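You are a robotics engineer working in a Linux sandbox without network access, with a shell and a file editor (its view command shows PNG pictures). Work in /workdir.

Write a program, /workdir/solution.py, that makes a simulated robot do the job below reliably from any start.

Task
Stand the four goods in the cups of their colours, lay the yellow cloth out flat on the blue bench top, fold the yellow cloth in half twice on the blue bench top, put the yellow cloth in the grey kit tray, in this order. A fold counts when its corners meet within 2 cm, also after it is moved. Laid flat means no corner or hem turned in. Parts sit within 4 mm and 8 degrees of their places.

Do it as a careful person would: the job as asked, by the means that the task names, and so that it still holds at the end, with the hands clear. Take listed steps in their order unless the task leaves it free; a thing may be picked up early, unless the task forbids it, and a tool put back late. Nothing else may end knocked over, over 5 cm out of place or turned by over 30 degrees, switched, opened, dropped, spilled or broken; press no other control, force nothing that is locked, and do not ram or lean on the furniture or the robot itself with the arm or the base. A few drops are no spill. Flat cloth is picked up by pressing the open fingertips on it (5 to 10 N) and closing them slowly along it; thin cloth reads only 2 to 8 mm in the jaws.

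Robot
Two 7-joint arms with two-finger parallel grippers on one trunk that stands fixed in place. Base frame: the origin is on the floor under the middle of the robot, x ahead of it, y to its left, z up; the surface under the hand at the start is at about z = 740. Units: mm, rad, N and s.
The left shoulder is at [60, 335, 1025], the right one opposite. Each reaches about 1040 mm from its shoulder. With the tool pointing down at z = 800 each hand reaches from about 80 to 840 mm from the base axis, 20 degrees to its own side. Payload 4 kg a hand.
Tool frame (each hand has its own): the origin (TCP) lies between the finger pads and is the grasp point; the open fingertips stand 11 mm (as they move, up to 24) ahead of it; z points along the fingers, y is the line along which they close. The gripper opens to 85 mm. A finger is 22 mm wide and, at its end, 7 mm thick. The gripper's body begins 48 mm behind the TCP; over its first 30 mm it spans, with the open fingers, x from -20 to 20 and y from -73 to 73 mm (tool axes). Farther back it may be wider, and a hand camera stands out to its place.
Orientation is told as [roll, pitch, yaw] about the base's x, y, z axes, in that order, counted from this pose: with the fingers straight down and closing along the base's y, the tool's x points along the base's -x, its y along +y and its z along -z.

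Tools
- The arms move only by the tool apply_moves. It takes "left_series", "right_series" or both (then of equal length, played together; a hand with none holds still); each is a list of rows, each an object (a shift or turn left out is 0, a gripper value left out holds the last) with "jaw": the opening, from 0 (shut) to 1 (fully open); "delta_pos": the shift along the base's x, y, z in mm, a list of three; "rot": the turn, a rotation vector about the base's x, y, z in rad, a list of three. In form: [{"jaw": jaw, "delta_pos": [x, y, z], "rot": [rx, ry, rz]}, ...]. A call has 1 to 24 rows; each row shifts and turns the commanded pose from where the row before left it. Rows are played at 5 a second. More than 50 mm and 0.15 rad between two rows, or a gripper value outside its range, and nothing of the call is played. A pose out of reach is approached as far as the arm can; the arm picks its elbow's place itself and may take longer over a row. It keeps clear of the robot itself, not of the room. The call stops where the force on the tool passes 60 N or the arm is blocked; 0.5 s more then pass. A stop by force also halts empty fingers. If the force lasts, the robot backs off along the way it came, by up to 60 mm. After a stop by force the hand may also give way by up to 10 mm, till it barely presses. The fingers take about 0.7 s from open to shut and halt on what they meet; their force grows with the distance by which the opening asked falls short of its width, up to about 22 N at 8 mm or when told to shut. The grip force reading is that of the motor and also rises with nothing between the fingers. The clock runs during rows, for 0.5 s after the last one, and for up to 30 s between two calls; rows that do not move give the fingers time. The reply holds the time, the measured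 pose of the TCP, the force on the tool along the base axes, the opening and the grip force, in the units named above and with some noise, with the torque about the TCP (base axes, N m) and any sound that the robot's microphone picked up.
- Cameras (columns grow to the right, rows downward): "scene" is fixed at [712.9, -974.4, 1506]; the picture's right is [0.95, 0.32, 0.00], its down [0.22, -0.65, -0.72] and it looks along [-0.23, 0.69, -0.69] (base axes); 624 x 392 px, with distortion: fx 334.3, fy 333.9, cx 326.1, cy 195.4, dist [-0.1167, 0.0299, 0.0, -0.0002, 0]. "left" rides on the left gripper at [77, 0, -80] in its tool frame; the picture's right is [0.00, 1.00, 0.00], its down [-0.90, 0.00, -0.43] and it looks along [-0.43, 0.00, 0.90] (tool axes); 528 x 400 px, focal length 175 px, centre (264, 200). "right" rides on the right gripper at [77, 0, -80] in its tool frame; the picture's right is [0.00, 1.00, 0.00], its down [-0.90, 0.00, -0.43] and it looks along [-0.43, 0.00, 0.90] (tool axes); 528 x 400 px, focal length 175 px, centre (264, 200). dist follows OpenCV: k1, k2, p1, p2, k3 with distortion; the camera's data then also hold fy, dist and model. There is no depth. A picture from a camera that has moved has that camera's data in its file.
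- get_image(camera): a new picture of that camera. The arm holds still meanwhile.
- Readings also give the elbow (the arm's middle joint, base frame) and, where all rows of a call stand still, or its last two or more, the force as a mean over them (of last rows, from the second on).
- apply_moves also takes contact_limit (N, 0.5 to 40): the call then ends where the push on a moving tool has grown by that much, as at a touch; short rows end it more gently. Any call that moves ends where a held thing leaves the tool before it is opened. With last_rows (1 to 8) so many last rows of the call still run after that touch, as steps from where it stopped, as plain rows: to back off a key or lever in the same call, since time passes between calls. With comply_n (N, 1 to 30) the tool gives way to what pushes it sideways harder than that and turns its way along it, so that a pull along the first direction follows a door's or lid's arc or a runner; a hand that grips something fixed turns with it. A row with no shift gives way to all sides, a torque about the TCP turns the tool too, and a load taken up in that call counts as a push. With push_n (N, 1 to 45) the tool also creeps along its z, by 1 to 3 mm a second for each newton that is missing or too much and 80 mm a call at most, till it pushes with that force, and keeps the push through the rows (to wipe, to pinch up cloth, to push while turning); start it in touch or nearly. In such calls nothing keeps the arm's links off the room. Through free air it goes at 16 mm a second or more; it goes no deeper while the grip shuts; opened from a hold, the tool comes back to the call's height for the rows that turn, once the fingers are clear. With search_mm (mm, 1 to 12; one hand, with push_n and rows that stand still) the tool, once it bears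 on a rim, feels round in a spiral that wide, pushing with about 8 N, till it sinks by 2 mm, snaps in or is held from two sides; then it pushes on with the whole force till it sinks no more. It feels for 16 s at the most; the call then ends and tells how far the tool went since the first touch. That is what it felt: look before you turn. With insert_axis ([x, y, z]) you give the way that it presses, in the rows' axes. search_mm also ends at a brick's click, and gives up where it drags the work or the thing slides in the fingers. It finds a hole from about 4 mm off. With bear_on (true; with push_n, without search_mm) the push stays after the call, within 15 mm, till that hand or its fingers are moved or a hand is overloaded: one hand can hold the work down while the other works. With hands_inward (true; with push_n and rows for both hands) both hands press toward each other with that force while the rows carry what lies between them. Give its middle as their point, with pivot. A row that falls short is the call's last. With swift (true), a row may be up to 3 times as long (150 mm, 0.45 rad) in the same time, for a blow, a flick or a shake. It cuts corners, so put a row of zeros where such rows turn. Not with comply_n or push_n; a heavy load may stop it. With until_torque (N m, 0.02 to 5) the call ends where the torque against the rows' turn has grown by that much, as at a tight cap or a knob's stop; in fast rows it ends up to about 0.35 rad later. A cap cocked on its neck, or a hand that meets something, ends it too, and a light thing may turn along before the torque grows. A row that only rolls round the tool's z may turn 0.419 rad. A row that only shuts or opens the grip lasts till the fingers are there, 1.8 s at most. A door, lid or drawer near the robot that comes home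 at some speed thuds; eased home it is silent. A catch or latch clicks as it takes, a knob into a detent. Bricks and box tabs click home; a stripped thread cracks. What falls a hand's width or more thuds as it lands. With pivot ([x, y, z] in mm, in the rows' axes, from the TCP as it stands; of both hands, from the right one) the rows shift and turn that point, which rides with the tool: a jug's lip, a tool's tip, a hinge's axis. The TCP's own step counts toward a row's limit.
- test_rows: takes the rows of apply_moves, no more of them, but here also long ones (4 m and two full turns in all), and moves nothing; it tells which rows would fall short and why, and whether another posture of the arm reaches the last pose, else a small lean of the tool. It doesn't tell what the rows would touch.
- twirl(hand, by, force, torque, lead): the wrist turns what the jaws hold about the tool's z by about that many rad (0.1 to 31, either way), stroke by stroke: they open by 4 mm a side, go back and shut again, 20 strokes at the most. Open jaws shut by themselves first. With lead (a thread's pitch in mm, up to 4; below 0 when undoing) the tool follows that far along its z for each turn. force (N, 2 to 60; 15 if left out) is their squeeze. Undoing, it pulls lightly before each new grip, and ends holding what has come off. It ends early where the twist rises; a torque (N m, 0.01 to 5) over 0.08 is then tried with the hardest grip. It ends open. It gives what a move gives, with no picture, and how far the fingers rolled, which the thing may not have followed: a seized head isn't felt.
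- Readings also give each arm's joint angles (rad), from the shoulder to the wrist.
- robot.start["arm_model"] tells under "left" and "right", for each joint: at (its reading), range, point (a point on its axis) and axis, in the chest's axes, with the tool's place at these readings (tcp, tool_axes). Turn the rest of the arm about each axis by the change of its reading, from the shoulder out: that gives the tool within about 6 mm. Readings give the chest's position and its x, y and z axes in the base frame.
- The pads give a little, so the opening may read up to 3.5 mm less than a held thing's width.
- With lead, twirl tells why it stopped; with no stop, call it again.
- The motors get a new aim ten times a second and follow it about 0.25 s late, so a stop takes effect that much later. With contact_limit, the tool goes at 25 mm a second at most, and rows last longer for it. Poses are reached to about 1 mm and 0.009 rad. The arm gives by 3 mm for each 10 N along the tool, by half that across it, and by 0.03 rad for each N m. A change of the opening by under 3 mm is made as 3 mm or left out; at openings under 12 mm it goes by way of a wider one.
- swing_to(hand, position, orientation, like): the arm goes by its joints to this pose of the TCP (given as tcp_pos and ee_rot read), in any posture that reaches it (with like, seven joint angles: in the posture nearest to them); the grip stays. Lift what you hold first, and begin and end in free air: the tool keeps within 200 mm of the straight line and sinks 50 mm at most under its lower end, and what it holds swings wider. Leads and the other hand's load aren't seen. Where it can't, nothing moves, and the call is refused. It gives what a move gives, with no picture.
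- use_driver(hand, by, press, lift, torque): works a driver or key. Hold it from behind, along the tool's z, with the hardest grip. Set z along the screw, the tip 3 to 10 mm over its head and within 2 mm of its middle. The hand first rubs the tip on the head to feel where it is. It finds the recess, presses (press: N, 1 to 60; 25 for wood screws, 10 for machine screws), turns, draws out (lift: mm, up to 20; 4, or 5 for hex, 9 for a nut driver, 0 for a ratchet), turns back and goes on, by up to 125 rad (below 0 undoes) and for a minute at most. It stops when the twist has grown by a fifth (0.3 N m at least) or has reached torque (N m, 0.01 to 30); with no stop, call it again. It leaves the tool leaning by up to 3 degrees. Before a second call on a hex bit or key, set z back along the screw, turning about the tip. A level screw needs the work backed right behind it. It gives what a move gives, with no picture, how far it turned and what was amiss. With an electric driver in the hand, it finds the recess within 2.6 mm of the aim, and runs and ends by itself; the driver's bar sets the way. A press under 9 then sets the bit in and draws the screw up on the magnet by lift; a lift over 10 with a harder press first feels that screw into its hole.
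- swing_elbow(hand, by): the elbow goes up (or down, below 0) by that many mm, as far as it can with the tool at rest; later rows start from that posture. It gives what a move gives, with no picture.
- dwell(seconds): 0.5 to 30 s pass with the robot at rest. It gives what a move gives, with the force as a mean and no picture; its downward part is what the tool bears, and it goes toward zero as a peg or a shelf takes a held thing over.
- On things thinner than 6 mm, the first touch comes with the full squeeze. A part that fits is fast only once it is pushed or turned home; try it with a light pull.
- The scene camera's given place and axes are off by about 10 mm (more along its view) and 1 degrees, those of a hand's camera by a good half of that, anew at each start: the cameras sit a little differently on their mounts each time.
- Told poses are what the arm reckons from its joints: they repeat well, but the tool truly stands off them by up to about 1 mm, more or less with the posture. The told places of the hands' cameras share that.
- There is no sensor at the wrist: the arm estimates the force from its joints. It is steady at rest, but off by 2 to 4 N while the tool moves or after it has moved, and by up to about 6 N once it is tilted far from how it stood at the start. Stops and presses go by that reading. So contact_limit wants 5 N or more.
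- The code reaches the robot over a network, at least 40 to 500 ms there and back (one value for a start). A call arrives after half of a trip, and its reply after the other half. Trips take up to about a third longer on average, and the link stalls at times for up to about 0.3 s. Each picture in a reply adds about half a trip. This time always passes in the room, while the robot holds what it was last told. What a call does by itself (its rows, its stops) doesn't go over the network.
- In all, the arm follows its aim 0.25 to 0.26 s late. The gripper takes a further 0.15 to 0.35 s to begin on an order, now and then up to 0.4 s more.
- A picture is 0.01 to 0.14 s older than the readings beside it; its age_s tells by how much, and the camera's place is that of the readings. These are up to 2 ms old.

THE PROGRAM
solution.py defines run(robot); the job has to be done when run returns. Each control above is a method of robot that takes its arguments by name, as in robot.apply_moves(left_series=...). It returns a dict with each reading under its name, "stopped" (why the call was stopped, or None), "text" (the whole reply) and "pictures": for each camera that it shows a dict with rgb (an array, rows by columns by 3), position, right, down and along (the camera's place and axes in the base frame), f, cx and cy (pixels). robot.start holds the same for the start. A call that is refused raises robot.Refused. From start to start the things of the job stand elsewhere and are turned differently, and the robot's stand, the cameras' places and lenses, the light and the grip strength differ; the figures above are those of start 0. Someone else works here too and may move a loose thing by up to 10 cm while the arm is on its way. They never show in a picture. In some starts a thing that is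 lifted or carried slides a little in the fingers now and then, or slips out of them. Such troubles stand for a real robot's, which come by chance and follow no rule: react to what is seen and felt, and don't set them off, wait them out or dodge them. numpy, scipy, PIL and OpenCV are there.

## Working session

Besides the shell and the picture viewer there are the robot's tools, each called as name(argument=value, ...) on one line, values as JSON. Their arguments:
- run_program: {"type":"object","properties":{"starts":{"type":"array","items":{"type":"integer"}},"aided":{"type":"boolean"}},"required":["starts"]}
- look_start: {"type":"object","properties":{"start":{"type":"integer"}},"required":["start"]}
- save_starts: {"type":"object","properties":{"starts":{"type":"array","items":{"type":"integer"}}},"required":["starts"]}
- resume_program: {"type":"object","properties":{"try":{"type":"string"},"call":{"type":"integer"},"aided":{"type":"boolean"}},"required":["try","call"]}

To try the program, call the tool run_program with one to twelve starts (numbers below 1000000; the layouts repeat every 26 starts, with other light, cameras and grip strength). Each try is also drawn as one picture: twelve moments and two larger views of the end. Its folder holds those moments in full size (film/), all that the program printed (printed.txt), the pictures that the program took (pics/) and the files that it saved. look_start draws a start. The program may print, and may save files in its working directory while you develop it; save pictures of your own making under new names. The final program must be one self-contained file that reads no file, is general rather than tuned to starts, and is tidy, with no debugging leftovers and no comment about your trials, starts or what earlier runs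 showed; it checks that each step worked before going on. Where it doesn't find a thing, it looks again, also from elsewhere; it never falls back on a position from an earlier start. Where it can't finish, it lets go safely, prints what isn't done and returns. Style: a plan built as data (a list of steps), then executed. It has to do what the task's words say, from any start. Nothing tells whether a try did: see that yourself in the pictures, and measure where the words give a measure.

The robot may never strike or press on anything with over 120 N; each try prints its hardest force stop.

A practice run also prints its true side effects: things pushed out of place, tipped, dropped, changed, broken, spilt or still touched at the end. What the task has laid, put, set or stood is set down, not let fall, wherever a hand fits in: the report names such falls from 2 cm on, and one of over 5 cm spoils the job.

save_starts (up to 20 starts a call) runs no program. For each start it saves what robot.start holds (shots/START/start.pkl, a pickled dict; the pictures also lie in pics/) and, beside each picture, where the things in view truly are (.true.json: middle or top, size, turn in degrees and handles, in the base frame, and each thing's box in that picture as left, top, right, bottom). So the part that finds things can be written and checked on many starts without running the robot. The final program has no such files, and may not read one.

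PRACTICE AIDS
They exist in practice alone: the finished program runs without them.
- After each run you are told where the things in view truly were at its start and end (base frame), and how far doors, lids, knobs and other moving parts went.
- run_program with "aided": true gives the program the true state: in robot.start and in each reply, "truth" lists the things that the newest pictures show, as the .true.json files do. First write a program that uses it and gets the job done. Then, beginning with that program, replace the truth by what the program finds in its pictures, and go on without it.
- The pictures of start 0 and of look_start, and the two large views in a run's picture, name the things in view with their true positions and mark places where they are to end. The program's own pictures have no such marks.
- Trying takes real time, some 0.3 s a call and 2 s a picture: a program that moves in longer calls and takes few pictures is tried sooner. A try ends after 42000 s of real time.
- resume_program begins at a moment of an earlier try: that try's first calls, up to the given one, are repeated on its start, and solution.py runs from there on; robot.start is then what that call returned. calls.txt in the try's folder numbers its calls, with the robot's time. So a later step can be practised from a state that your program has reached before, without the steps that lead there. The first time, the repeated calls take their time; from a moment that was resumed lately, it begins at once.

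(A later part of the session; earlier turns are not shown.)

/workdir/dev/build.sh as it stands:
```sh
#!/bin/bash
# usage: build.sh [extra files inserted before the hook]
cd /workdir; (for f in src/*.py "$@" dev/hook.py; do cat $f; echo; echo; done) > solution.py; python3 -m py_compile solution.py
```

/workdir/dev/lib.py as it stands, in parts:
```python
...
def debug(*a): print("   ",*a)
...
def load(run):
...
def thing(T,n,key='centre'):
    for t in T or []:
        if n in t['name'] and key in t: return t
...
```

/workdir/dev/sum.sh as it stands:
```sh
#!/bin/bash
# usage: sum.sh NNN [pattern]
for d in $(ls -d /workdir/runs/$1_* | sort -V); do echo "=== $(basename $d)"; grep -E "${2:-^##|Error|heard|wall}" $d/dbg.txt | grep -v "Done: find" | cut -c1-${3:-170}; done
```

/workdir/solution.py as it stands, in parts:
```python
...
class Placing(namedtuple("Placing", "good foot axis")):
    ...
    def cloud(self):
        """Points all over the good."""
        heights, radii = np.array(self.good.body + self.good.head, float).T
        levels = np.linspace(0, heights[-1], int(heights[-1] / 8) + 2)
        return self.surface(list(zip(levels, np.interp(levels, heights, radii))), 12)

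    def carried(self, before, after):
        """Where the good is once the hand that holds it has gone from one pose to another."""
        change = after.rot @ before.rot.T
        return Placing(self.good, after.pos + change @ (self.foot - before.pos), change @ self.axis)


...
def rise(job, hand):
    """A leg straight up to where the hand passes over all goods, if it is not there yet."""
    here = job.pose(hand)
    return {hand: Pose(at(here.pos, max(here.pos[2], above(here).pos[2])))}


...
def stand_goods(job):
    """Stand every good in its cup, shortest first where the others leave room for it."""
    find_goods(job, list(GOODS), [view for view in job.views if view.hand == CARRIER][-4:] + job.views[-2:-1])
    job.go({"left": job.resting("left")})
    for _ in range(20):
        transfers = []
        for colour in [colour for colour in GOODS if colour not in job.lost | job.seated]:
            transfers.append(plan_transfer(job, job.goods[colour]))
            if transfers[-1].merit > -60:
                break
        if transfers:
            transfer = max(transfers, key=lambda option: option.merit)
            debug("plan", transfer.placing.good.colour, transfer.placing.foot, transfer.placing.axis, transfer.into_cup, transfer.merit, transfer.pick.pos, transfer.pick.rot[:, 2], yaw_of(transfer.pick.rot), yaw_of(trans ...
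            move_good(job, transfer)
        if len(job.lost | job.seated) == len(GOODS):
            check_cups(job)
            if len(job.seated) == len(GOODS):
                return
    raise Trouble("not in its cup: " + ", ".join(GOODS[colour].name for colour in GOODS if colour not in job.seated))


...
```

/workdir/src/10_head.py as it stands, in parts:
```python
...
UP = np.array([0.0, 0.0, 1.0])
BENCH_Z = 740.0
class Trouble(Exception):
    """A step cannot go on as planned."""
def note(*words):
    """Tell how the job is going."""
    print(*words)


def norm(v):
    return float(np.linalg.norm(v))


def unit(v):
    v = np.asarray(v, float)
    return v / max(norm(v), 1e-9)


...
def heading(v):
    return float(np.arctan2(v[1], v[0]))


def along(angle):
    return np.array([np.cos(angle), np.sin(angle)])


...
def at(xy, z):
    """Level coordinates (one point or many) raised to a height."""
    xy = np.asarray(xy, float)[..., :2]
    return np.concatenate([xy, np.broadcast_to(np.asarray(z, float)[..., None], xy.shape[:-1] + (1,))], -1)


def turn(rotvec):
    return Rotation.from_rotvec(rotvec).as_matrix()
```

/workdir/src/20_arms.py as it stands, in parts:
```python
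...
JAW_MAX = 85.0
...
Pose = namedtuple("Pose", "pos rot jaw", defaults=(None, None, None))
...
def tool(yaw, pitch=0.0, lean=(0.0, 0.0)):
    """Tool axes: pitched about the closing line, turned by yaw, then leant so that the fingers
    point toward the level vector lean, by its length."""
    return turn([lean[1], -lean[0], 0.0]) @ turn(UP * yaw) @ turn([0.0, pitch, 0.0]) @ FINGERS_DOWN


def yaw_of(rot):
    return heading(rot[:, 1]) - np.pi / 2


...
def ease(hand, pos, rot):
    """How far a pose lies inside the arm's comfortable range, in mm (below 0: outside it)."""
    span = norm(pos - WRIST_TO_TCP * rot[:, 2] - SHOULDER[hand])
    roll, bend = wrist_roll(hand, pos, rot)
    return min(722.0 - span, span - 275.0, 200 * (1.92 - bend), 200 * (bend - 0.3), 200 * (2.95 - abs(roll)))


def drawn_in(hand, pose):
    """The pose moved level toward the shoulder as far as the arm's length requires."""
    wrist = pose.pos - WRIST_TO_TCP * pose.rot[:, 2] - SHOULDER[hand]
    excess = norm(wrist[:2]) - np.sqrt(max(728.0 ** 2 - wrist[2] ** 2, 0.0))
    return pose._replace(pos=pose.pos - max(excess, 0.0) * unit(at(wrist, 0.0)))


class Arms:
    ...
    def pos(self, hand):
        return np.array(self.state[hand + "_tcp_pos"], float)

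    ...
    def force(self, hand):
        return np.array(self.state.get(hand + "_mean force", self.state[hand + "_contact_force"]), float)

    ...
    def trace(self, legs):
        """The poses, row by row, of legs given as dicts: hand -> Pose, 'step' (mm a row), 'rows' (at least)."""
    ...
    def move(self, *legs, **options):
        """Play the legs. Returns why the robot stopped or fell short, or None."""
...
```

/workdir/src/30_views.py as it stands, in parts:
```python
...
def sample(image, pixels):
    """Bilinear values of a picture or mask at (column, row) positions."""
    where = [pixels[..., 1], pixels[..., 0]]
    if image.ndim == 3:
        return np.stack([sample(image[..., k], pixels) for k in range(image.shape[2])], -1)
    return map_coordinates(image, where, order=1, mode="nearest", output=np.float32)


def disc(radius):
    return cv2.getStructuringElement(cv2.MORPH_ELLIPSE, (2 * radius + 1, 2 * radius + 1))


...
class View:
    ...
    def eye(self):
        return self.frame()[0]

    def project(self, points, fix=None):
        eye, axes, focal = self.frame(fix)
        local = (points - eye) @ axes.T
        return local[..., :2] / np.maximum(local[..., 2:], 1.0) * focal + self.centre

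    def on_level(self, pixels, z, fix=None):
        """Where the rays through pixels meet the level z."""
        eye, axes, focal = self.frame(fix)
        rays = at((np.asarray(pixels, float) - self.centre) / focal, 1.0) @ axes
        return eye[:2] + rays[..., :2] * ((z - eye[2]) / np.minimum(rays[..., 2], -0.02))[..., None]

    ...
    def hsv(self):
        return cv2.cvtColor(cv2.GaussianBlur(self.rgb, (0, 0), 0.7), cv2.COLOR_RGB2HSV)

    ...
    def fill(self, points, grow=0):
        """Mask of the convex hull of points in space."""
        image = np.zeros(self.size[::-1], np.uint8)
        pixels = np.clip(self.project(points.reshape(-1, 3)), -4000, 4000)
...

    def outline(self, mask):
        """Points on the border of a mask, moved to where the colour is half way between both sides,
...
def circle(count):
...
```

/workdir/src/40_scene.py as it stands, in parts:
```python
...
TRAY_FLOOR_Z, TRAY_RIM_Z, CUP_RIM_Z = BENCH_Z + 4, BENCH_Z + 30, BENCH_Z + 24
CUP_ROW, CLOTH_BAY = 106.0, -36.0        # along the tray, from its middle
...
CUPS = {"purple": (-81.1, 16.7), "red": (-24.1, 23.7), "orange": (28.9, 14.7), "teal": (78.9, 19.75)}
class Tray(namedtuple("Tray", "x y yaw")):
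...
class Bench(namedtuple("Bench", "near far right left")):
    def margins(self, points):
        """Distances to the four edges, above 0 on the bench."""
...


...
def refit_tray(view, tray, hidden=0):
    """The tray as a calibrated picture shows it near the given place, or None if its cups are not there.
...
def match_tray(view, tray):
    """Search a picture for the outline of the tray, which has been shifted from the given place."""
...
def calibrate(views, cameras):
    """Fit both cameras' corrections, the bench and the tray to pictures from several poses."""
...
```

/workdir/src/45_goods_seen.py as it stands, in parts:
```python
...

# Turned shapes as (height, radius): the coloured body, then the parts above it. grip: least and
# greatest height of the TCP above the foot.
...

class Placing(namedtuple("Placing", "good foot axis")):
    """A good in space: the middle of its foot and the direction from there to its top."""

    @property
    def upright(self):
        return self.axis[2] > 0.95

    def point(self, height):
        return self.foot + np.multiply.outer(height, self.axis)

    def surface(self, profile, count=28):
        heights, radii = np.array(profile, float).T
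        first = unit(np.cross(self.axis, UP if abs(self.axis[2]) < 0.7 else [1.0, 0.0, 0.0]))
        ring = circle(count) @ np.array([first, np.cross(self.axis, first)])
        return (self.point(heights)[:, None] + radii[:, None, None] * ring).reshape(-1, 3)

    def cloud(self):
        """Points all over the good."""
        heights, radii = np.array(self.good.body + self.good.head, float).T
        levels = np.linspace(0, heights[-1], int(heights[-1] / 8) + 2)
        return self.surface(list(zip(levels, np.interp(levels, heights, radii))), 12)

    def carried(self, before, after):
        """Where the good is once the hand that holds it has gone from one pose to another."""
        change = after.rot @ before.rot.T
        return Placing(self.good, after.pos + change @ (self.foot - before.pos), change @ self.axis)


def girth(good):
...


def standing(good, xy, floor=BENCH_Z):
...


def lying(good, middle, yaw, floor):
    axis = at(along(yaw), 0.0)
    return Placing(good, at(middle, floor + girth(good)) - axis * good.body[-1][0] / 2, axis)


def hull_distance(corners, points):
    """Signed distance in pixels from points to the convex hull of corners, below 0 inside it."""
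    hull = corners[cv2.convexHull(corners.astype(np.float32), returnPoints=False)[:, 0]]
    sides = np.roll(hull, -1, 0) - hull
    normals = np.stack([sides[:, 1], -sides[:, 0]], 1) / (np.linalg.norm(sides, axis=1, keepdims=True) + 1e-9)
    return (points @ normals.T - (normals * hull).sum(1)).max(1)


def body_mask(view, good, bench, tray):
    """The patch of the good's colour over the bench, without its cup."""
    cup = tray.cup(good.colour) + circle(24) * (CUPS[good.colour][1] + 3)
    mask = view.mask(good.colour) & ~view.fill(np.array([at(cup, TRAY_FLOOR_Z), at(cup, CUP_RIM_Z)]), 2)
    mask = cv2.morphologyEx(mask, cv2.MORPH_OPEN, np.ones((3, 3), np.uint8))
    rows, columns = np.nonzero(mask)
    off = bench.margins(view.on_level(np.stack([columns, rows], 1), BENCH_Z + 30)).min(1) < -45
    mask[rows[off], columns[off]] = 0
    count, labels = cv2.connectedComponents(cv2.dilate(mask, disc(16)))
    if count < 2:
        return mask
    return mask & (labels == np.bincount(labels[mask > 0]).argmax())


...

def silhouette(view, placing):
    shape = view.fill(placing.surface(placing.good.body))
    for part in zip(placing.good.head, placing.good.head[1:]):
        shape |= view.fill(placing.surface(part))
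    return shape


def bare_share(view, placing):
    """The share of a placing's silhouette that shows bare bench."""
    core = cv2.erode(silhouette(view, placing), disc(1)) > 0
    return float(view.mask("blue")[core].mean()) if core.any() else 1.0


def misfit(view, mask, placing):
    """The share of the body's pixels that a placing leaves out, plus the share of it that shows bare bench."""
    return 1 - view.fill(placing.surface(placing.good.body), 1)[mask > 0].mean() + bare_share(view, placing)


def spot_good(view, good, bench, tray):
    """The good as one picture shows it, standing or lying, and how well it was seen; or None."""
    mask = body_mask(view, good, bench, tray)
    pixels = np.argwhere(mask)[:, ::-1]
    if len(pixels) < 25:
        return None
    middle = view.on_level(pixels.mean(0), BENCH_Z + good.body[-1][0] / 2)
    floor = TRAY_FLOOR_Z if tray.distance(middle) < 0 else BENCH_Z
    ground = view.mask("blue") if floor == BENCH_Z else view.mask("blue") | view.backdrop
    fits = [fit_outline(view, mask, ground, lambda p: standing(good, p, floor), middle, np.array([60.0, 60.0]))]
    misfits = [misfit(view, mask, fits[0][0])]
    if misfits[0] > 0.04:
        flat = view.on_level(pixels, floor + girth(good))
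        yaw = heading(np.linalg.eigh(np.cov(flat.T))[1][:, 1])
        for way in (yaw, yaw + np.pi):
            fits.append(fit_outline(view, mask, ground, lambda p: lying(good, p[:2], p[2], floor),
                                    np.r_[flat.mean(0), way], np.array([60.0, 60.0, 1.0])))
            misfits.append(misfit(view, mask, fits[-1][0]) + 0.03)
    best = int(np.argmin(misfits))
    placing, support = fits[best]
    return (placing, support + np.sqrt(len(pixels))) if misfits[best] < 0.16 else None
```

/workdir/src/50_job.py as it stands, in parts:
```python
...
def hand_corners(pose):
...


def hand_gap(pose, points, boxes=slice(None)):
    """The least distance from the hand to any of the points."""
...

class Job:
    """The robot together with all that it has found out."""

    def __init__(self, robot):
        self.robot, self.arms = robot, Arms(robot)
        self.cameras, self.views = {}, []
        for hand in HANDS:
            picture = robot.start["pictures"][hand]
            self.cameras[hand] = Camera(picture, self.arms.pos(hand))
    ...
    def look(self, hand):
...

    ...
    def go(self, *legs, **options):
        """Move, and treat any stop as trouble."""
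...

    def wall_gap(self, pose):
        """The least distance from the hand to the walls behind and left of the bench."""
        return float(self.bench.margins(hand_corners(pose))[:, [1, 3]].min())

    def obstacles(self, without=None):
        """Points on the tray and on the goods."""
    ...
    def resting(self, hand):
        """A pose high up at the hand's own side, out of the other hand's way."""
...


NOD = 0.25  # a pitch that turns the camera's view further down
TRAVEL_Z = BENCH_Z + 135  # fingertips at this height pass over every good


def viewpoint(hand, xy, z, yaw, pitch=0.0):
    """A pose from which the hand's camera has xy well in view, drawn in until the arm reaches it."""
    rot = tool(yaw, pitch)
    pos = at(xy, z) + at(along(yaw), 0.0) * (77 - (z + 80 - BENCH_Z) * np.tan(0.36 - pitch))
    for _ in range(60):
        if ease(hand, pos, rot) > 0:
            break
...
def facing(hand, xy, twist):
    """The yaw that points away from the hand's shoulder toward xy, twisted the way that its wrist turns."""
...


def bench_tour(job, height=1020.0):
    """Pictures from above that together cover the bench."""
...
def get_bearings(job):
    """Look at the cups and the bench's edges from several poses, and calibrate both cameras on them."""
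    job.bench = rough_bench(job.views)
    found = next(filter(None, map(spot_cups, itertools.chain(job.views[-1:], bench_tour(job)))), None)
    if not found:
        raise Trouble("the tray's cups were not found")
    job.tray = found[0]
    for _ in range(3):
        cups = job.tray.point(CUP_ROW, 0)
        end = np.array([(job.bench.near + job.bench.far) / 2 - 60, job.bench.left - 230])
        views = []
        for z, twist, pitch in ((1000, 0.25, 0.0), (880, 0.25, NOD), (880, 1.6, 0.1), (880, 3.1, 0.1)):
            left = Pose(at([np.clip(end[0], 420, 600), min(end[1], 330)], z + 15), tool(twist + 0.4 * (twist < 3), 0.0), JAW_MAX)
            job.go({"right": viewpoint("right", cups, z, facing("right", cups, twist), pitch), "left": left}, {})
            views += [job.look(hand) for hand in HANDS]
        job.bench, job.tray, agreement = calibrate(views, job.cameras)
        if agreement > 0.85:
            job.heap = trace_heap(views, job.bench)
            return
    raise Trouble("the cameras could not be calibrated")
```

View /workdir/view/a.png

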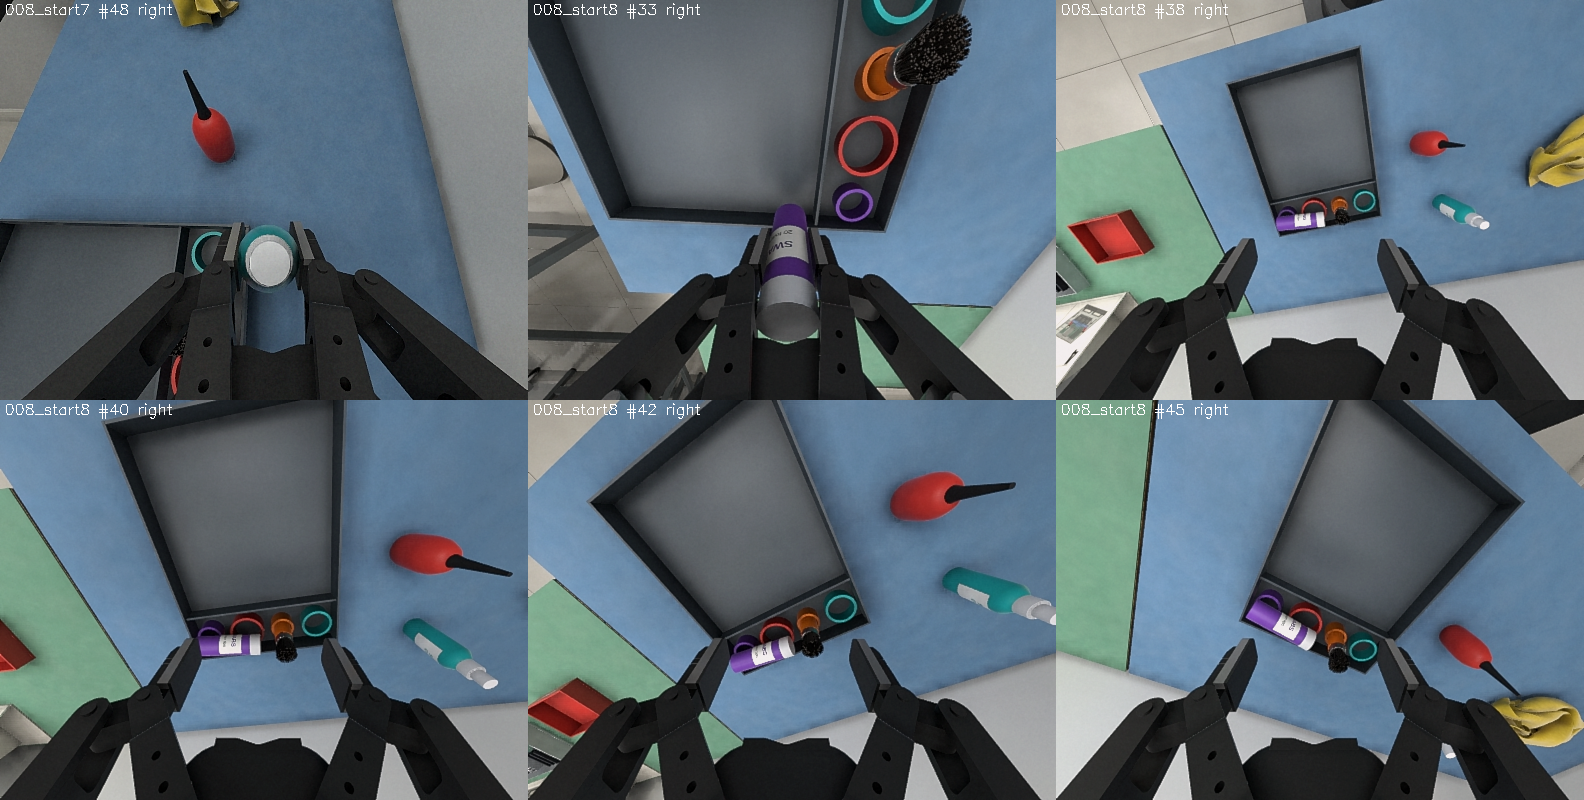

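```bash
cd /workdir
python3 - <<'EOF'
p='src/45_goods_seen.py'; s=open(p).read()
a=s.index("# Turned shapes"); b=s.index("class Placing")
s=s[:a]+'''# Turned shapes as (height, radius): the coloured body, then the head above it, which is light (1) or
# dark (-1). grip: least and greatest height of the TCP above the foot.
Good = namedtuple("Good", "name colour body head tone grip")
GOODS = {good.colour: good for good in (
    Good("keyboard brush", "orange", [(0, 10.2), (2, 11.2), (42, 11.2)], [(42, 11.0), (52, 11.0), (74, 12.0)], -1, (50, 54)),
    Good("swab tube", "purple", [(0, 13.0), (2, 13.5), (78, 13.5)], [(78, 14.5), (92, 14.5)], 1, (54, 62)),
    Good("spray bottle", "teal", [(0, 14.5), (2, 16.6), (68, 16.6), (75, 14.2), (80, 10.5)],
         [(80, 10.0), (93, 10.0), (94, 7.0), (109, 7.0)], 1, (62, 70)),
    Good("air blower", "red", [(0, 16.0), (8, 19.4), (20, 20.4), (40, 20.4), (52, 18.0), (60, 14.5), (66, 7.4)],
         [(66, 6.0), (112, 1.6)], -1, (48, 70)))}


'''+s[b:]
s=s.replace('''    def point(self, height):''','''    @property
    def middle(self):
        return self.point(self.good.body[-1][0] / 2)

    def point(self, height):''')
a=s.index("def lying("); b=s.index("def hull_distance")
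s=s[:a]+'''def leaning(good, middle, yaw, slope):
    axis = at(along(yaw) * np.cos(slope), np.sin(slope))
    return Placing(good, middle - axis * good.body[-1][0] / 2, axis)


'''+s[b:]
a=s.index("def body_mask")
s=s[:a]+'''def silhouette(view, placing):
    shape = view.fill(placing.surface(placing.good.body))
    for part in zip(placing.good.head, placing.good.head[1:]):
        shape |= view.fill(placing.surface(part))
    return shape


def bare_share(view, placing):
    """The share of a placing's silhouette that shows bare bench."""
    core = cv2.erode(silhouette(view, placing), disc(1)) > 0
    return float(view.mask("blue")[core].mean()) if core.any() else 1.0


class Sight:
    """What one picture shows of a good's coloured body, leaving out the cup of the same colour."""

    def __init__(self, view, good, bench, tray):
        self.view, self.good = view, good
        cup = tray.cup(good.colour) + circle(24) * (CUPS[good.colour][1] + 3)
        cup = view.fill(np.array([at(cup, TRAY_FLOOR_Z), at(cup, CUP_RIM_Z)]), 2)
        mask = cv2.morphologyEx(view.mask(good.colour) & ~cup, cv2.MORPH_OPEN, np.ones((3, 3), np.uint8))
        rows, columns = np.nonzero(mask)
        off = bench.margins(view.on_level(np.stack([columns, rows], 1), BENCH_Z + 30)).min(1) < -45
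        mask[rows[off], columns[off]] = 0
        if mask.any():
            labels = cv2.connectedComponents(cv2.dilate(mask, disc(16)))[1]
            mask &= labels == np.bincount(labels[mask > 0]).argmax()
        self.mask, self.pixels = mask > 0, np.argwhere(mask)[:, ::-1]
        self.outline, normals = view.outline(mask)
        # Only where the ground shows beyond it is the outline surely the body's own and not a label's.
        beyond = self.outline + 3.5 * normals
        self.sure = sample(view.mask("blue"), beyond) > 0.5
        if self.sure.sum() < 0.25 * len(beyond):
            self.sure |= sample(view.backdrop & ~cup, beyond) > 0.5

    def __bool__(self):
        return len(self.pixels) >= 25 and len(self.outline) >= 12

    def place(self):
        return self.view.on_level(self.pixels.mean(0), BENCH_Z + 25)

    def errors(self, placing):
        distance = hull_distance(self.view.project(placing.surface(self.good.body)), self.outline)
        return np.where(self.sure | (distance > 0), distance, 0.05 * distance)

    def left_out(self, placing, grow=1):
        """The share of the body's pixels that lie outside a placing."""
        return 1 - self.view.fill(placing.surface(self.good.body), grow)[self.mask].mean()

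    def misfit(self, placing):
        return self.left_out(placing) + bare_share(self.view, placing)

    def head_tone(self, placing):
        """How well the picture's brightness at a placing's head suits the good's head."""
        heights = np.linspace(self.good.head[0][0] + 5, self.good.head[-1][0] - 4, 6)
        return self.good.tone * sample(self.view.hsv[..., 2], self.view.project(placing.point(heights))).mean()


def fit_outlines(sights, build, guess, spread):
    """Fit the placing build(params) to the outlines in one or more pictures."""
    params, spread = np.array(guess, float), np.array(spread, float)
    for scale in (4.0, 0.6):
        params = least_squares(lambda p: np.concatenate([s.errors(build(p)) for s in sights] + [(p - guess) / spread]),
                               params, loss="cauchy", f_scale=scale, x_scale=spread, max_nfev=15).x
    return build(params)


def refit_good(sight, placing):
    """The placing shifted and turned on its level to suit a picture, or None if it does not suit it."""
    def build(params):
        spin = turn(UP * params[2])
        return Placing(placing.good, placing.middle + at(params, 0.0) + spin @ (placing.foot - placing.middle), spin @ placing.axis)

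    if not sight:
        return None
    placing = fit_outlines([sight], build, np.zeros(3), [60.0, 60.0, 1.0])
    return placing if sight.misfit(placing) < 0.16 else None


def spot_standing(sight, tray):
    floor = TRAY_FLOOR_Z if tray.distance(sight.place()) < 0 else BENCH_Z
    return refit_good(sight, standing(sight.good, sight.place(), floor))


def locate_good(sights):
    """The good in any attitude, from pictures taken from several sides; or None."""
    good, first = sights[0].good, max(sights, key=lambda sight: len(sight.pixels))
    rays = [unit(at(sight.place(), BENCH_Z + 25) - sight.view.eye) for sight in sights]
    planes = [np.eye(3) - np.outer(ray, ray) for ray in rays]
    middle = np.linalg.solve(sum(planes), sum(plane @ sight.view.eye for plane, sight in zip(planes, sights)))
    middle[2] = np.clip(middle[2], BENCH_Z + girth(good), BENCH_Z + 70)
    yaw = heading(np.linalg.eigh(np.cov(first.view.on_level(first.pixels, middle[2]).T))[1][:, 1])
    options = []
    for way, slope in ((0.0, 0.0), (np.pi, 0.0), (0.0, 0.7), (np.pi, 0.7), (0.0, np.pi / 2)):
        placing = fit_outlines(sights, lambda p: leaning(good, p[:3], *p[3:]), np.r_[middle, yaw + way, slope],
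                               [30.0, 30.0, 15.0, 0.7, 0.3])
        misfit = np.mean([sight.misfit(placing) for sight in sights])
        spread = np.mean(np.concatenate([np.minimum(np.abs(sight.errors(placing)), 3.0)[sight.sure] for sight in sights] + [[0.0]]))
        options.append((misfit + 0.05 * spread - 0.4 * np.mean([sight.head_tone(placing) for sight in sights]), misfit, placing))
    _, misfit, placing = min(options, key=lambda option: option[0])
    return placing if misfit < 0.25 else None
'''
open(p,'w').write(s)
EOF
cat > dev/t_loc.py <<'EOF'
import sys; sys.path.insert(0,'/workdir/dev'); from lib import *
ims=[]
for run,col,idx in [('008_start8','purple',(38,40,42,45)),('008_start3','red',(66,68,70)),('008_start3','teal',(3,6,9,12)),('008_start3','purple',(3,6,9,12)),('008_start3','orange',(3,6,9,12))]:
    L,cams,V=load(run); b,t,a=calibrate(V[2:10],cams)
    vs=[v for v in V if v.i in idx]; S=[s for s in (Sight(v,GOODS[col],b,t) for v in vs) if s]
    t0=time.time(); p=locate_good(S); H=GOODS[col].head[-1][0]
    print(run,col,len(S),p and (p.point(H/2),p.axis),thing(vs[-1].truth,col),round(time.time()-t0,2))
EOF
python3 dev/t_loc.py
```

```text
008_start8 purple 4 (array([ 679.52, -347.64,  778.56]), array([0.09, 1.  , 0.01])) {'name': 'purple swab tube', 'centre': [679.0, -347.0, 778.0], 'size': [29.0, 29.0, 92.0], 'yaw': -6.0, 'tilt': 90, 'foot_top_z': [763.0, 793.0]} 0.45
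008_start3 red 2 (array([ 745.16, -139.32,  758.02]), array([-0.79,  0.61, -0.08])) {'name': 'red air blower', 'centre': [743.0, -141.0, 758.0], 'size': [42.0, 42.0, 112.0], 'yaw': -125.0, 'tilt': 93, 'foot_top_z': [730.0, 787.0]} 0.28
008_start3 teal 3 (array([714.03, -77.59, 793.95]), array([-0.01, -0.04,  1.  ])) {'name': 'teal spray bottle', 'centre': [714.0, -79.0, 794.0], 'size': [34.0, 34.0, 109.0], 'yaw': 163.0, 'tilt': 0, 'foot_top_z': [740.0, 849.0]} 0.41
008_start3 purple 3 (array([ 402.52, -143.3 ,  764.15]), array([-0.87,  0.42,  0.27])) {'name': 'purple swab tube', 'centre': [428.0, -155.0, 786.0], 'size': [29.0, 29.0, 92.0], 'yaw': -10.0, 'tilt': 0, 'foot_top_z': [740.0, 832.0]} 0.43
008_start3 orange 3 (array([592.81, -41.21, 776.7 ]), array([ 0.01, -0.02,  1.  ])) {'name': 'orange keyboard brush', 'centre': [592.0, -41.0, 779.0], 'size': [27.0, 27.0, 79.0], 'yaw': 65.0, 'tilt': 0, 'foot_top_z': [740.0, 819.0]} 0.48
```

```bash
cd /workdir && cat > src/60_goods.py <<'EOF'
# ---------------------------------------------------------------- keeping track of the tray and the goods

CARRIER = "right"


def in_cup(job, colour):
    return standing(GOODS[colour], job.tray.cup(colour), TRAY_FLOOR_Z)


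def set_tray(job, tray):
    """Note where the tray is, along with the goods that stand in it."""
    job.tray = tray
    job.goods.update({colour: in_cup(job, colour) for colour in job.seated})


def see_tray(job, view, held=None):
    """Update the tray's place from a picture. Returns whether the cups were where they were expected."""
    placings = [in_cup(job, colour) for colour in job.seated] + ([held] if held else [])
    hidden = sum(silhouette(view, p._replace(foot=p.foot + UP * max(CUP_RIM_Z - p.foot[2], 0))) for p in placings)
    tray = refit_tray(view, job.tray, hidden)
    debug("tray", tray, job.tray)
    if tray:
        set_tray(job, tray)
    return bool(tray)


def find_tray(job):
    """Look at the tray from above and follow it if it has been shifted."""
    for z, twist in ((1000.0, 0.3), (930.0, 1.5), (1060.0, 0.9), (950.0, 2.8), (900.0, 0.3)):
        middle = job.tray.point(CUP_ROW / 2, 0)
        view = job.look_from(CARRIER, viewpoint(CARRIER, middle, z, facing(CARRIER, middle, twist), 0.1))
        if see_tray(job, view):
            return
        set_tray(job, match_tray(view, job.tray) or job.tray)
        if see_tray(job, view):
            return
    raise Trouble("the tray was not found again")


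def sight_of(job, view, colour):
    return Sight(view, GOODS[colour], job.bench, job.tray)


def shows_seated(job, view, colour):
    """Whether a picture from the side shows the good upright in its cup: by its body above the rim or,
    where little of that shows, by its colour filling the cup's mouth."""
    sight, cup = sight_of(job, view, colour), job.tray.cup(colour)
    if len(sight.pixels) >= 40:
        return sight.left_out(in_cup(job, colour), 2) < 0.1
    mouth = cup + CUPS[colour][1] * (0.25 * unit(view.eye[:2] - cup) + np.r_[0.15 * circle(6), 0.35 * circle(12)])
    return sample(view.mask(colour), view.project(at(mouth, CUP_RIM_Z))).mean() > 0.8


def examine(job, colour, place):
    """Look at a good from several sides to tell how it stands or lies."""
    sights = []
    poses = [viewpoint(CARRIER, place, TRAVEL_Z + 15, facing(CARRIER, place, twist)) for twist in (0.2, 1.4, 2.6, 3.8, 4.9)]
    for pose in [pose for pose in poses if job.wall_gap(pose) > 15]:
        sights += filter(None, [sight_of(job, job.look_from(CARRIER, pose), colour)])
        placing = locate_good(sights) if len(sights) >= 3 else None
        if placing:
            debug("examined", placing.foot, placing.axis)
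            floor = TRAY_FLOOR_Z if job.tray.distance(placing.foot) < 0 else BENCH_Z
            return standing(placing.good, placing.middle, floor) if placing.upright and placing.foot[2] < floor + 8 else placing
    return None


def find_goods(job, colours, views):
    """Note where these goods are: from the given pictures if they show them standing, else by searching
    the bench and examining what shows their colour."""
    job.lost |= set(colours)
    tours = itertools.chain(bench_tour(job), bench_tour(job, 900.0))
    patience = {colour: 2 for colour in colours}
    while views:
        for colour in job.lost & set(colours):
            sights = sorted(filter(None, (sight_of(job, view, colour) for view in views)), key=lambda s: -s.sure.sum())
            placing = next(filter(None, (spot_standing(sight, job.tray) for sight in sights[:2])), None)
            if sights and not placing and patience[colour]:
                patience[colour] -= 1
                placing = examine(job, colour, sights[0].place())
            if placing:
                job.goods[colour] = placing
                job.lost.remove(colour)
        views = list(itertools.islice(tours, 1)) if job.lost & set(colours) else []


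def check_cups(job):
    """Look at the row of cups from the side, note which goods stand in them, and find the others."""
    yaws = job.tray.yaw + np.array([-0.5, -0.15, 0.3, np.pi - 0.5, np.pi, np.pi + 0.5])
    poses = [Pose(at(job.tray.point(CUP_ROW, 0) - 70 * along(yaw), TRAVEL_Z + 20), tool(yaw), JAW_MAX) for yaw in yaws]
    seated = set()
    for pose in [pose for pose in poses if ease(CARRIER, pose.pos, pose.rot) > 0 and job.wall_gap(pose) > 15][:3]:
        view = job.look_from(CARRIER, pose)
        if not see_tray(job, view):
            find_tray(job)
        seated |= {colour for colour in GOODS if shows_seated(job, view, colour)}
        debug("check", seated)
        if job.seated <= seated:
            break
    job.seated = seated
    job.lost -= seated
    set_tray(job, job.tray)
    find_goods(job, set(GOODS) - seated, job.views[-3:])
EOF
cat > src/62_goods_plan.py <<'EOF'
# ---------------------------------------------------------------- planning how to move a good

# A way to move a good: the hand's pose where it takes it and where it lets go, and whether that is the cup.
Transfer = namedtuple("Transfer", "placing pick put into_cup merit")


def wide(good):
    return 2 * girth(good) + 24


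def ajar(good):
    return 2 * girth(good) + 9


def grip_height(good, pitch):
    """The lowest grip that keeps the fingertips above the cup's rim and the palm clear of the good's top."""
    for height in np.arange(good.grip[0], good.grip[1] + 1, 2.0):
        pose = Pose(UP * height, tool(0.0, pitch), 2 * girth(good))
        if hand_corners(pose)[:, 2].min() > 24 and hand_gap(pose, standing(good, [0, 0], 0.0).cloud(), slice(5)) > 4:
            return height
    return None


def pose_merit(job, pose, points, heap=()):
    """How safe and easy a pose is, along with the straight way up from it; 0 is the least to accept."""
    points = points[np.linalg.norm(points[:, :2] - pose.pos[:2], axis=1) < 230]
    high = pose._replace(pos=pose.pos + 90 * UP)
    merit = min(14.0, ease(CARRIER, pose.pos, pose.rot), ease(CARRIER, high.pos, high.rot))
    if merit >= 0:
        merit = min(merit, job.wall_gap(pose) - 15, hand_gap(pose, heap) + 4)
    for lift in (0, 25, 55):
        if merit >= 0:
            merit = min(merit, hand_gap(pose._replace(pos=pose.pos + lift * UP), points) - 2.5)
    return merit


def best_yaw(job, pose, pivot, points, heap=()):
    """The pose turned about the upright line through pivot to its best yaw, as (merit, pose)."""
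    spins = [turn(UP * (facing(CARRIER, pivot[:2], twist) - yaw_of(pose.rot))) for twist in np.arange(0.25, 5.2, 0.2)]
    poses = [Pose(pivot + spin @ (pose.pos - pivot), spin @ pose.rot, pose.jaw) for spin in spins]
    merits = [pose_merit(job, pose, points, heap) for pose in poses]
    best = max(range(len(poses)), key=lambda k: merits[k] - 0.05 * abs(k - 6) - 50 * (merits[k] < 0))
    return merits[best], poses[best]


def free_spot(job, good, near):
    """A bare place on the bench, within easy reach, to put a good on for a new grip."""
    bench = job.bench
    grid = np.stack(np.meshgrid(np.arange(max(bench.near + 90, 380), min(bench.far - 130, 660), 20.0),
                                np.arange(bench.right + 70, 80, 20.0)), -1).reshape(-1, 2)
    taken = np.concatenate([job.obstacles(good.colour), job.heap])[::3, :2]
    room = np.minimum(np.linalg.norm(grid[:, None] - taken, axis=2).min(1), job.tray.distance(grid))
    return grid[np.argmax(np.minimum(room, 90) - 0.08 * np.linalg.norm(grid - near, axis=1))]


def upright_transfers(job, placing, spot, points):
    """Ways to take a standing good to its cup or, where that fails, to the spot."""
    good = placing.good
    for pitch in (0.0, 0.3, -0.3, 0.5, -0.5, 0.7, -0.7, 0.9, -0.9):
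        height = grip_height(good, pitch)
        if height is None:
            continue
        hand = Pose(placing.point(height), tool(0.0, pitch), wide(good))
        pick_merit, pick = best_yaw(job, hand, hand.pos, points, job.heap)
        cost = 5 * abs(pitch) + 0.6 * (height - good.grip[0])
        for target, into_cup in ((in_cup(job, good.colour), True), (standing(good, spot), False)):
            hand = hand._replace(pos=target.point(height), jaw=ajar(good) if into_cup else wide(good))
            merit, put = best_yaw(job, hand, hand.pos, points, () if into_cup else job.heap)
            merit = min(0.4 * pick_merit, merit)
            yield Transfer(placing, pick, put, into_cup, merit - cost - 30 * (not into_cup) - 100 * (merit < 0))
            if merit >= 0 or pick_merit < 0:
                break


def fallen_transfers(job, placing, spot, points):
    """Ways to stand a fallen good up on the spot or, where the hand cannot lean enough, to lay it there."""
    good, slope = placing.good, np.arcsin(placing.axis[2])
    floor = TRAY_FLOOR_Z if job.tray.distance(placing.middle) < 0 else BENCH_Z
    upward = unit(UP - placing.axis * placing.axis[2])
    for lean, way, opening in itertools.product((0.8, 0.55, 1.0, 0.3, 0.0, -0.4), (1, -1), (wide(good), ajar(good) + 3)):
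        rot = tool(heading(placing.axis) + (np.pi if way < 0 else 0.0), way * lean)
        corners = hand_corners(Pose(np.zeros(3), rot, 2 * girth(good)))
        start = placing.point(min(good.body[-1][0] - 12, 40.0))
        picks = [Pose(start - rot[:, 2] * ((corners @ upward).min() + dip) / (rot[:, 2] @ upward), rot, opening)
                 for dip in (13.0, 10.0, 7.5, 5.0)]
        picks = [(pose_merit(job, pick, points, job.heap) + 1.5, pick) for pick in picks
                 if pick.pos[2] + corners[:, 2].min() > floor + 2]
        if not picks:
            continue
        pick_merit, pick = next((entry for entry in picks if entry[0] >= 0), picks[-1])
        stands = lean + slope > 0.5
        swing = turn(unit(np.cross(placing.axis, UP)) * (stands * np.pi / 2 - slope))
        rest = Placing(good, at(spot, BENCH_Z + girth(good) * (not stands)), swing @ placing.axis)
        hand = Pose(rest.foot + swing @ (pick.pos - placing.foot), swing @ rot, wide(good))
        merit, put = best_yaw(job, hand, rest.middle, points, job.heap) if pick_merit >= 0 else (pick_merit, hand)
        merit = min(merit, pick_merit, 4.0)
        cost = 30 + 20 * (not stands) + 5 * abs(lean + slope - 0.8) + (wide(good) - opening) / 4
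        yield Transfer(placing, pick, put, False, merit - cost - 100 * (merit < 0))


def plan_transfer(job, placing):
    transfers = upright_transfers if placing.upright else fallen_transfers
    options = transfers(job, placing, free_spot(job, placing.good, placing.foot[:2]), job.obstacles(placing.good.colour))
    return max(options, key=lambda option: option.merit, default=Transfer(placing, None, None, False, -np.inf))


def segment_gaps(start, end, points):
    """Level distances from each of the points to each of the segments from start to end."""
    start, end = np.broadcast_arrays(np.atleast_2d(start), np.atleast_2d(end))
    way, offsets = (end - start)[:, None], points[:, :2] - start[:, None]
    share = np.clip((offsets * way).sum(2) / ((way ** 2).sum(2) + 1e-9), 0, 1)
    return np.linalg.norm(offsets - share[..., None] * way, axis=2)


def route(job, start, gates, points, room):
    """The short level way from start by one bend to one of the gates that leaves most room to the points,
    as (bend, gate)."""
    bends = np.stack(np.meshgrid(*[np.arange(-400.0, 401, 40)] * 2), -1).reshape(-1, 2) + start
    bends = bends[(job.bench.margins(bends).min(1) > min(job.bench.margins(start).min() - 1, 70))]
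    wanted = np.minimum(room, np.linalg.norm(points[:, :2] - start, axis=1) - 1)
    options = []
    for gate in gates:
        gaps = np.minimum(segment_gaps(start, bends, points), segment_gaps(bends, gate, points))
        cost = (np.linalg.norm(bends - start, axis=1) + np.linalg.norm(bends - gate, axis=1)
                + 30 * np.max(wanted - gaps, axis=1, initial=0.0))
        options.append((cost.min(), bends[cost.argmin()], gate))
    return min(options, key=lambda option: option[0])[1:]


def carry_path(job, held, transfer):
    """Poses, row by row, that carry the held good slowly and as low as what lies on its way allows, so that
    it stays upright if it slips. They end beside its cup, from where the camera sees that, or over its spot."""
    here, put = job.pose(CARRIER), transfer.put
    points = np.concatenate([job.obstacles(held.good.colour), job.heap])
    start, goal = held.middle[:2], held.carried(here, put)
    gates = [goal.middle[:2] + transfer.into_cup * side * put.rot[:2, 1] for side in (-80, 80)]
    for foot_z in BENCH_Z + np.array([44.0, 70, 100, 135]):
        bend, gate = route(job, start, gates, points[points[:, 2] > foot_z - 10][::3], girth(held.good) + 32)
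        first = here.pos + UP * max(foot_z - held.cloud()[:, 2].min(), 0.0)
        last = put.pos + UP * (foot_z - goal.cloud()[:, 2].min())
        first[2] = max(first[2], last[2])
        legs = [Pose(first), Pose(at(bend + here.pos[:2] - start, first[2]), put.rot if norm(bend - start) > norm(gate - bend) else None),
                Pose(last + at(gate - goal.middle[:2], 0.0), put.rot), Pose(last)]
        legs = [{CARRIER: pose, "step": 13} for pose in legs]
        gap = 99.0
        for pose in job.arms.trace(legs)[CARRIER]:
            if norm((pose.pos - here.pos)[:2]) > 8 and norm((pose.pos - last)[:2]) > 8:
                near = points[np.linalg.norm(points[:, :2] - pose.pos[:2], axis=1) < 190]
                load = held.carried(here, pose).cloud()[::2]
                pose = pose._replace(jaw=here.jaw)
                gap = min(gap, hand_gap(pose, near), job.wall_gap(pose),
                          np.linalg.norm(near[::2, None] - load, axis=2).min(initial=99.0) - 1)
        debug("carry", foot_z, bend, gate, gap)
        if gap > 7:
            break
    return job.arms.trace(legs[:-1])[CARRIER][1:]
EOF
cat > src/64_goods_move.py <<'EOF'
# ---------------------------------------------------------------- standing the goods in their cups

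class Load:
    """A good in the fingers."""

    def __init__(self, job, placing):
        self.job, self.good, self.grip, self.gripped = job, placing.good, job.pose(CARRIER), placing
        self.slid = 0.0

    def at(self, pose=None):
        return self.gripped.carried(self.grip, pose or self.job.pose(CARRIER))

    @property
    def held(self):
        return self.job.arms.opening(CARRIER) > girth(self.good)

    def check(self):
        """See whether the good has slid down in the fingers, and raise the hand by as much. Returns the picture."""
        job, placing = self.job, self.at()
        view = job.look(CARRIER)
        sight = sight_of(job, view, self.good.colour)
        if not self.held:
            raise Trouble("it slipped out of the fingers")
        if sight:
            slides = np.arange(0.0, 50.0, 2.0)
            misfits = np.array([sight.misfit(placing._replace(foot=placing.foot - slide * UP)) for slide in slides])
            slide = slides[np.argmin(misfits + 0.0015 * slides)]
            debug("slide", slide, misfits[0], misfits.min(), job.arms.opening(CARRIER))
            if slide > 3:
                self.gripped = placing._replace(foot=placing.foot - slide * UP).carried(job.pose(CARRIER), self.grip)
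                self.slid += slide
                job.go({CARRIER: Pose(job.arms.pos(CARRIER) + slide * UP), "step": 13})
        return view

    def lower(self, floor):
        """Lower the good until it bears on something. Returns how far above the floor it then seems to be."""
        def gap():
            return self.at().cloud()[:, 2].min() - floor

        for _ in range(3):
            before = gap()
            touched = self.job.arms.move({CARRIER: Pose(self.job.arms.pos(CARRIER) - UP * (before + 6)), "step": 5},
                                         contact_limit=6.0)
            if not self.held:
                raise Trouble("it slipped out of the fingers")
            if gap() < 3 or not touched or before - gap() < 1.5:
                break
        return gap()


def take(job, transfer):
    """Close in on the good, checking its place on the way, and grip it. Returns None if it was not there."""
    placing, pick = transfer.placing, transfer.pick
    good = placing.good
    stations = [above(pick), pick]
    if placing.upright and pick.rot[2, 0] > 0.1:
        # Pitched like this, the camera would look straight down on the good's head and miss its body.
        rot = tool(yaw_of(pick.rot))
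        stations.insert(0, drawn_in(CARRIER, above(Pose(pick.pos + 25 * rot[:, 0], rot, pick.jaw))))
    view = job.look_from(CARRIER, stations[0])
    for index in range(len(stations)):
        view = job.look(CARRIER) if index else view
        seen = refit_good(sight_of(job, view, good.colour), placing)
        debug("seen", seen and seen.foot, bare_share(view, placing))
        if seen and norm(seen.middle - placing.middle) < 7 and seen.axis @ placing.axis > 0.99:
            if abs(unit(view.eye - placing.middle) @ placing.axis) < 0.96:
                stations = [station._replace(pos=station.pos + seen.middle - placing.middle) for station in stations]
                placing = seen
        elif seen or bare_share(view, placing) > 0.25:
            job.go(job.rise(CARRIER))
            find_goods(job, [good.colour], [view])
            return None
        goal = stations[min(index + 1, len(stations) - 1)]
        if norm(goal.pos - job.arms.pos(CARRIER)) > 1.2:
            job.go({CARRIER: Pose(at(goal.pos, max(job.arms.pos(CARRIER)[2], goal.pos[2])), goal.rot)},
                   {CARRIER: goal, "step": 25}, {})
    job.go({CARRIER: Pose(jaw=2 * girth(good) + 6)}, {CARRIER: Pose(jaw=0.0), "rows": 3})
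    here = job.pose(CARRIER)
    closing = here.rot[:, 1]
    load = Load(job, Placing(good, placing.foot - closing * (closing @ (placing.foot - here.pos)),
                             unit(placing.axis - closing * (closing @ placing.axis))))
    if not load.held:
        raise Trouble("the fingers missed it")
    return load


def carry(job, load, transfer):
    """Take the load to where its transfer nearly ends, checking it before it crosses the tray's wall.
    Returns the picture from there."""
    path = carry_path(job, load.at(), transfer)
    distances = np.array([job.tray.distance(load.at(pose).middle) for pose in path])
    wall = int(np.argmax(distances < girth(load.good) + 22))
    for part in filter(None, (path[:wall], path[wall:])):
        job.go(*({CARRIER: pose._replace(pos=pose.pos + load.slid * UP)} for pose in part), {})
        view = load.check()
    return view


def put_down(job, load, transfer):
    """Carry the load to where the transfer ends and set it down there."""
    view = carry(job, load, transfer)
    if not transfer.into_cup:
        load.lower(BENCH_Z)
        return
    if not see_tray(job, view, load.at()):
        raise Trouble("the cups are not where they were")
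    here = job.pose(CARRIER)
    rot = turn(np.cross(load.at().axis, UP)) @ here.rot
    shift = in_cup(job, load.good.colour).point(34.0) - load.at(Pose(here.pos, rot)).foot
    job.go({CARRIER: Pose(here.pos + at(shift, max(shift[2], 0.0)), rot), "step": 13}, {CARRIER: Pose(here.pos + shift), "step": 13}, {})
    gap = load.lower(TRAY_FLOOR_Z)
    debug("gap", gap, job.arms.force(CARRIER))
    if 15 < gap < 30:
        job.arms.move({CARRIER: Pose(), "rows": 3}, push_n=6.0, search_mm=5.0, insert_axis=[0.0, 0.0, -1.0])
        gap = load.at().foot[2] - TRAY_FLOOR_Z
        debug("searched", gap)
    if gap > 15:
        raise Trouble("it does not go into its cup")


def put_back(job, load):
    """Set a good that is still in the fingers down where it was taken."""
    here, grip = job.pose(CARRIER), load.grip
    high = max(here.pos[2] + 100, grip.pos[2] + load.slid + 150)
    floor = load.gripped.cloud()[:, 2].min() + load.slid
    job.go({CARRIER: Pose(at(here.pos, high)), "step": 20}, {CARRIER: Pose(at(grip.pos, high), grip.rot), "step": 20},
           {CARRIER: Pose(grip.pos + (load.slid + 55) * UP), "step": 20})
    load.lower(floor)


def let_go(job, opening):
    """Open the fingers, gently at first, and lift the hand away."""
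    job.go({CARRIER: Pose(jaw=min(job.arms.opening(CARRIER) + 12, opening)), "rows": 3}, {CARRIER: Pose(jaw=opening), "rows": 2})
    job.go({**job.rise(CARRIER), "step": 30})


def move_good(job, transfer):
    """Carry out a transfer; after a mishap, free the hand and look where things are."""
    good, load = transfer.placing.good, None
    try:
        load = take(job, transfer)
        if load:
            debug("held", load.at().foot, load.grip.jaw)
            put_down(job, load, transfer)
            job.goods[good.colour] = load.at()
            let_go(job, transfer.put.jaw)
            if transfer.into_cup:
                job.seated.add(good.colour)
            else:
                find_goods(job, [good.colour], [job.look(CARRIER)])
    except Trouble as trouble:
        note(f"The {good.name} needs another try: {trouble}.")
        if load and load.held:
            with contextlib.suppress(Trouble):
                put_back(job, load)
        let_go(job, wide(good))
        check_cups(job)


def stand_goods(job):
    """Stand every good in its cup, shortest first where the others leave room for it."""
    job.go({"left": job.resting("left")})
    find_goods(job, list(GOODS), job.views[-8:])
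    fruitless = 0
    for _ in range(14):
        transfers = []
        for colour in [colour for colour in GOODS if colour not in job.lost | job.seated]:
            transfers.append(plan_transfer(job, job.goods[colour]))
            if transfers[-1].merit > -80:
                break
        # A good that lies about may be in the others' way, so it comes first.
        transfer = max(transfers, key=lambda option: option.merit, default=None)
        if transfer and transfer.merit > -145:
            debug("plan", transfer.placing.good.colour, transfer.placing.foot, transfer.placing.axis, transfer.into_cup, transfer.merit, transfer.pick.pos, transfer.pick.rot[:, 2], yaw_of(transfer.pick.rot), yaw_of(transfer.put.rot))
            move_good(job, transfer)
        else:
            check_cups(job)
            fruitless += 1
            if len(job.seated) == len(GOODS):
                return
            if fruitless > 2:
                break
    raise Trouble("not in its cup: " + ", ".join(GOODS[colour].name for colour in GOODS if colour not in job.seated))
EOF
python3 - <<'EOF'
p='src/64_goods_move.py'; s=open(p).read()
s=s.replace('''        for colour in [colour for colour in GOODS if colour not in job.lost | job.seated]:
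''','''        waiting = [colour for colour in GOODS if colour not in job.lost | job.seated]
        # A good that lies about may be in the others' way, so it comes first.
        for colour in sorted(waiting, key=lambda colour: job.goods[colour].upright):
''').replace("        # A good that lies about may be in the others' way, so it comes first.\n        transfer = max","        transfer = max")
open(p,'w').write(s)
p='src/50_job.py'; s=open(p).read()
s=s.replace('''class Job:''','''TRAVEL_Z = BENCH_Z + 135  # fingertips at this height pass over every good


def above(pose, z=TRAVEL_Z):
    """The pose raised until the lowest part of the hand is at z."""
    return pose._replace(pos=pose.pos + UP * (z - hand_corners(pose)[:, 2].min()))


class Job:''')
s=s.replace('''NOD = 0.25  # a pitch that turns the camera's view further down
TRAVEL_Z = BENCH_Z + 135  # fingertips at this height pass over every good


''','')
s=s.replace("(880, 0.25, NOD)","(880, 0.25, 0.25)")
s=s.replace('''    def wall_gap(self, pose):''','''    def rise(self, hand):
        """A leg straight up to where the hand passes over all goods, if it is not there yet."""
        here = self.pose(hand)
        return {hand: Pose(at(here.pos, max(here.pos[2], above(here).pos[2])))}

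    def travel(self, hand, goal):
        """Legs that take the empty hand over everything to a pose above the goods."""
        start = self.rise(hand)[hand].pos
        path = self.arms.trace([{hand: Pose(start)}, {hand: goal}])[hand]
        lowest = min(hand_corners(pose._replace(jaw=goal.jaw))[:, 2].min() for pose in path if pose.pos[2] > start[2] - 1 or pose.jaw)
        extra = UP * max(0.0, TRAVEL_Z - 5 - lowest)
        return [{hand: Pose(start + extra)}, {hand: goal._replace(pos=goal.pos + extra)}, {hand: goal}]

    def look_from(self, hand, pose):
        self.go(*self.travel(hand, pose), {})
        return self.look(hand)

    def wall_gap(self, pose):''')
open(p,'w').write(s)
EOF
dev/build.sh; cat > dev/t_seat.py <<'EOF'
import sys; sys.path.insert(0,'/workdir/dev'); from lib import *
class J: pass
import re
for run in ['008_start%d'%s for s in (0,1,3,7,8,9,10)]:
    L,cams,V=load(run); j=J(); j.bench,j.tray,a=calibrate(V[2:10],cams)
    lines=open(f'/workdir/runs/{run}/dbg.txt').read().split('\n'); idx=[]
    for k,l in enumerate(lines):
        if l.strip().startswith('check') and 'get_image' in lines[k-2]: idx.append(int(lines[k-2].split()[0]))
    for v in [v for v in V if v.i in idx[:6]]:
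        T=thing(v.truth,'kit tray'); tt=Tray(*T['centre'][:2],np.radians(T['yaw']+90)); j.tray=refit_tray(v,tt) or tt
        true=[c for c in GOODS if thing(v.truth,c+' '+GOODS[c].name) and norm(np.array(thing(v.truth,c+' '+GOODS[c].name)['centre'][:2])-tt.cup(c))<5]
        got=[c for c in GOODS if shows_seated(j,v,c)]
        print(run,v.i,'OK' if true==got else (true,got))
EOF
python3 dev/t_seat.py | tr '\n' ';'
```

```text
008_start0 58 OK;008_start0 76 OK;008_start0 78 OK;008_start0 80 OK;008_start0 109 OK;008_start0 154 OK;008_start1 68 OK;008_start1 70 OK;008_start1 73 OK;008_start1 110 OK;008_start1 112 OK;008_start1 115 OK;008_start3 68 OK;008_start3 70 OK;008_start3 73 OK;008_start3 129 OK;008_start3 178 OK;008_start3 204 OK;008_start7 56 OK;008_start7 58 OK;008_start7 61 OK;008_start7 130 OK;008_start7 132 OK;008_start7 135 (['orange', 'purple', 'teal', 'red'], ['orange', 'purple', 'teal']);008_start8 40 OK;008_start8 42 OK;008_start8 45 OK;008_start8 97 OK;008_start8 142 OK;008_start8 194 OK;008_start9 68 OK;008_start9 70 OK;008_start9 72 OK;008_start9 134 OK;008_start9 136 OK;008_start9 139 OK;008_start10 68 (['orange', 'purple', 'teal', 'red'], ['orange', 'teal', 'red']);008_start10 70 (['orange', 'purple', 'teal', 'red'], ['orange', 'teal', 'red']);008_start10 72 OK;008_start10 98 (['orange', 'purple', 'teal', 'red'], ['orange', 'teal', 'red']);008_start10 124 (['orange', 'purple', 'teal', 'red'], ['orange', 'teal', 'red']);008_start10 150 (['orange', 'purple', 'teal', 'red'], ['orange', 'teal', 'red']);
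```

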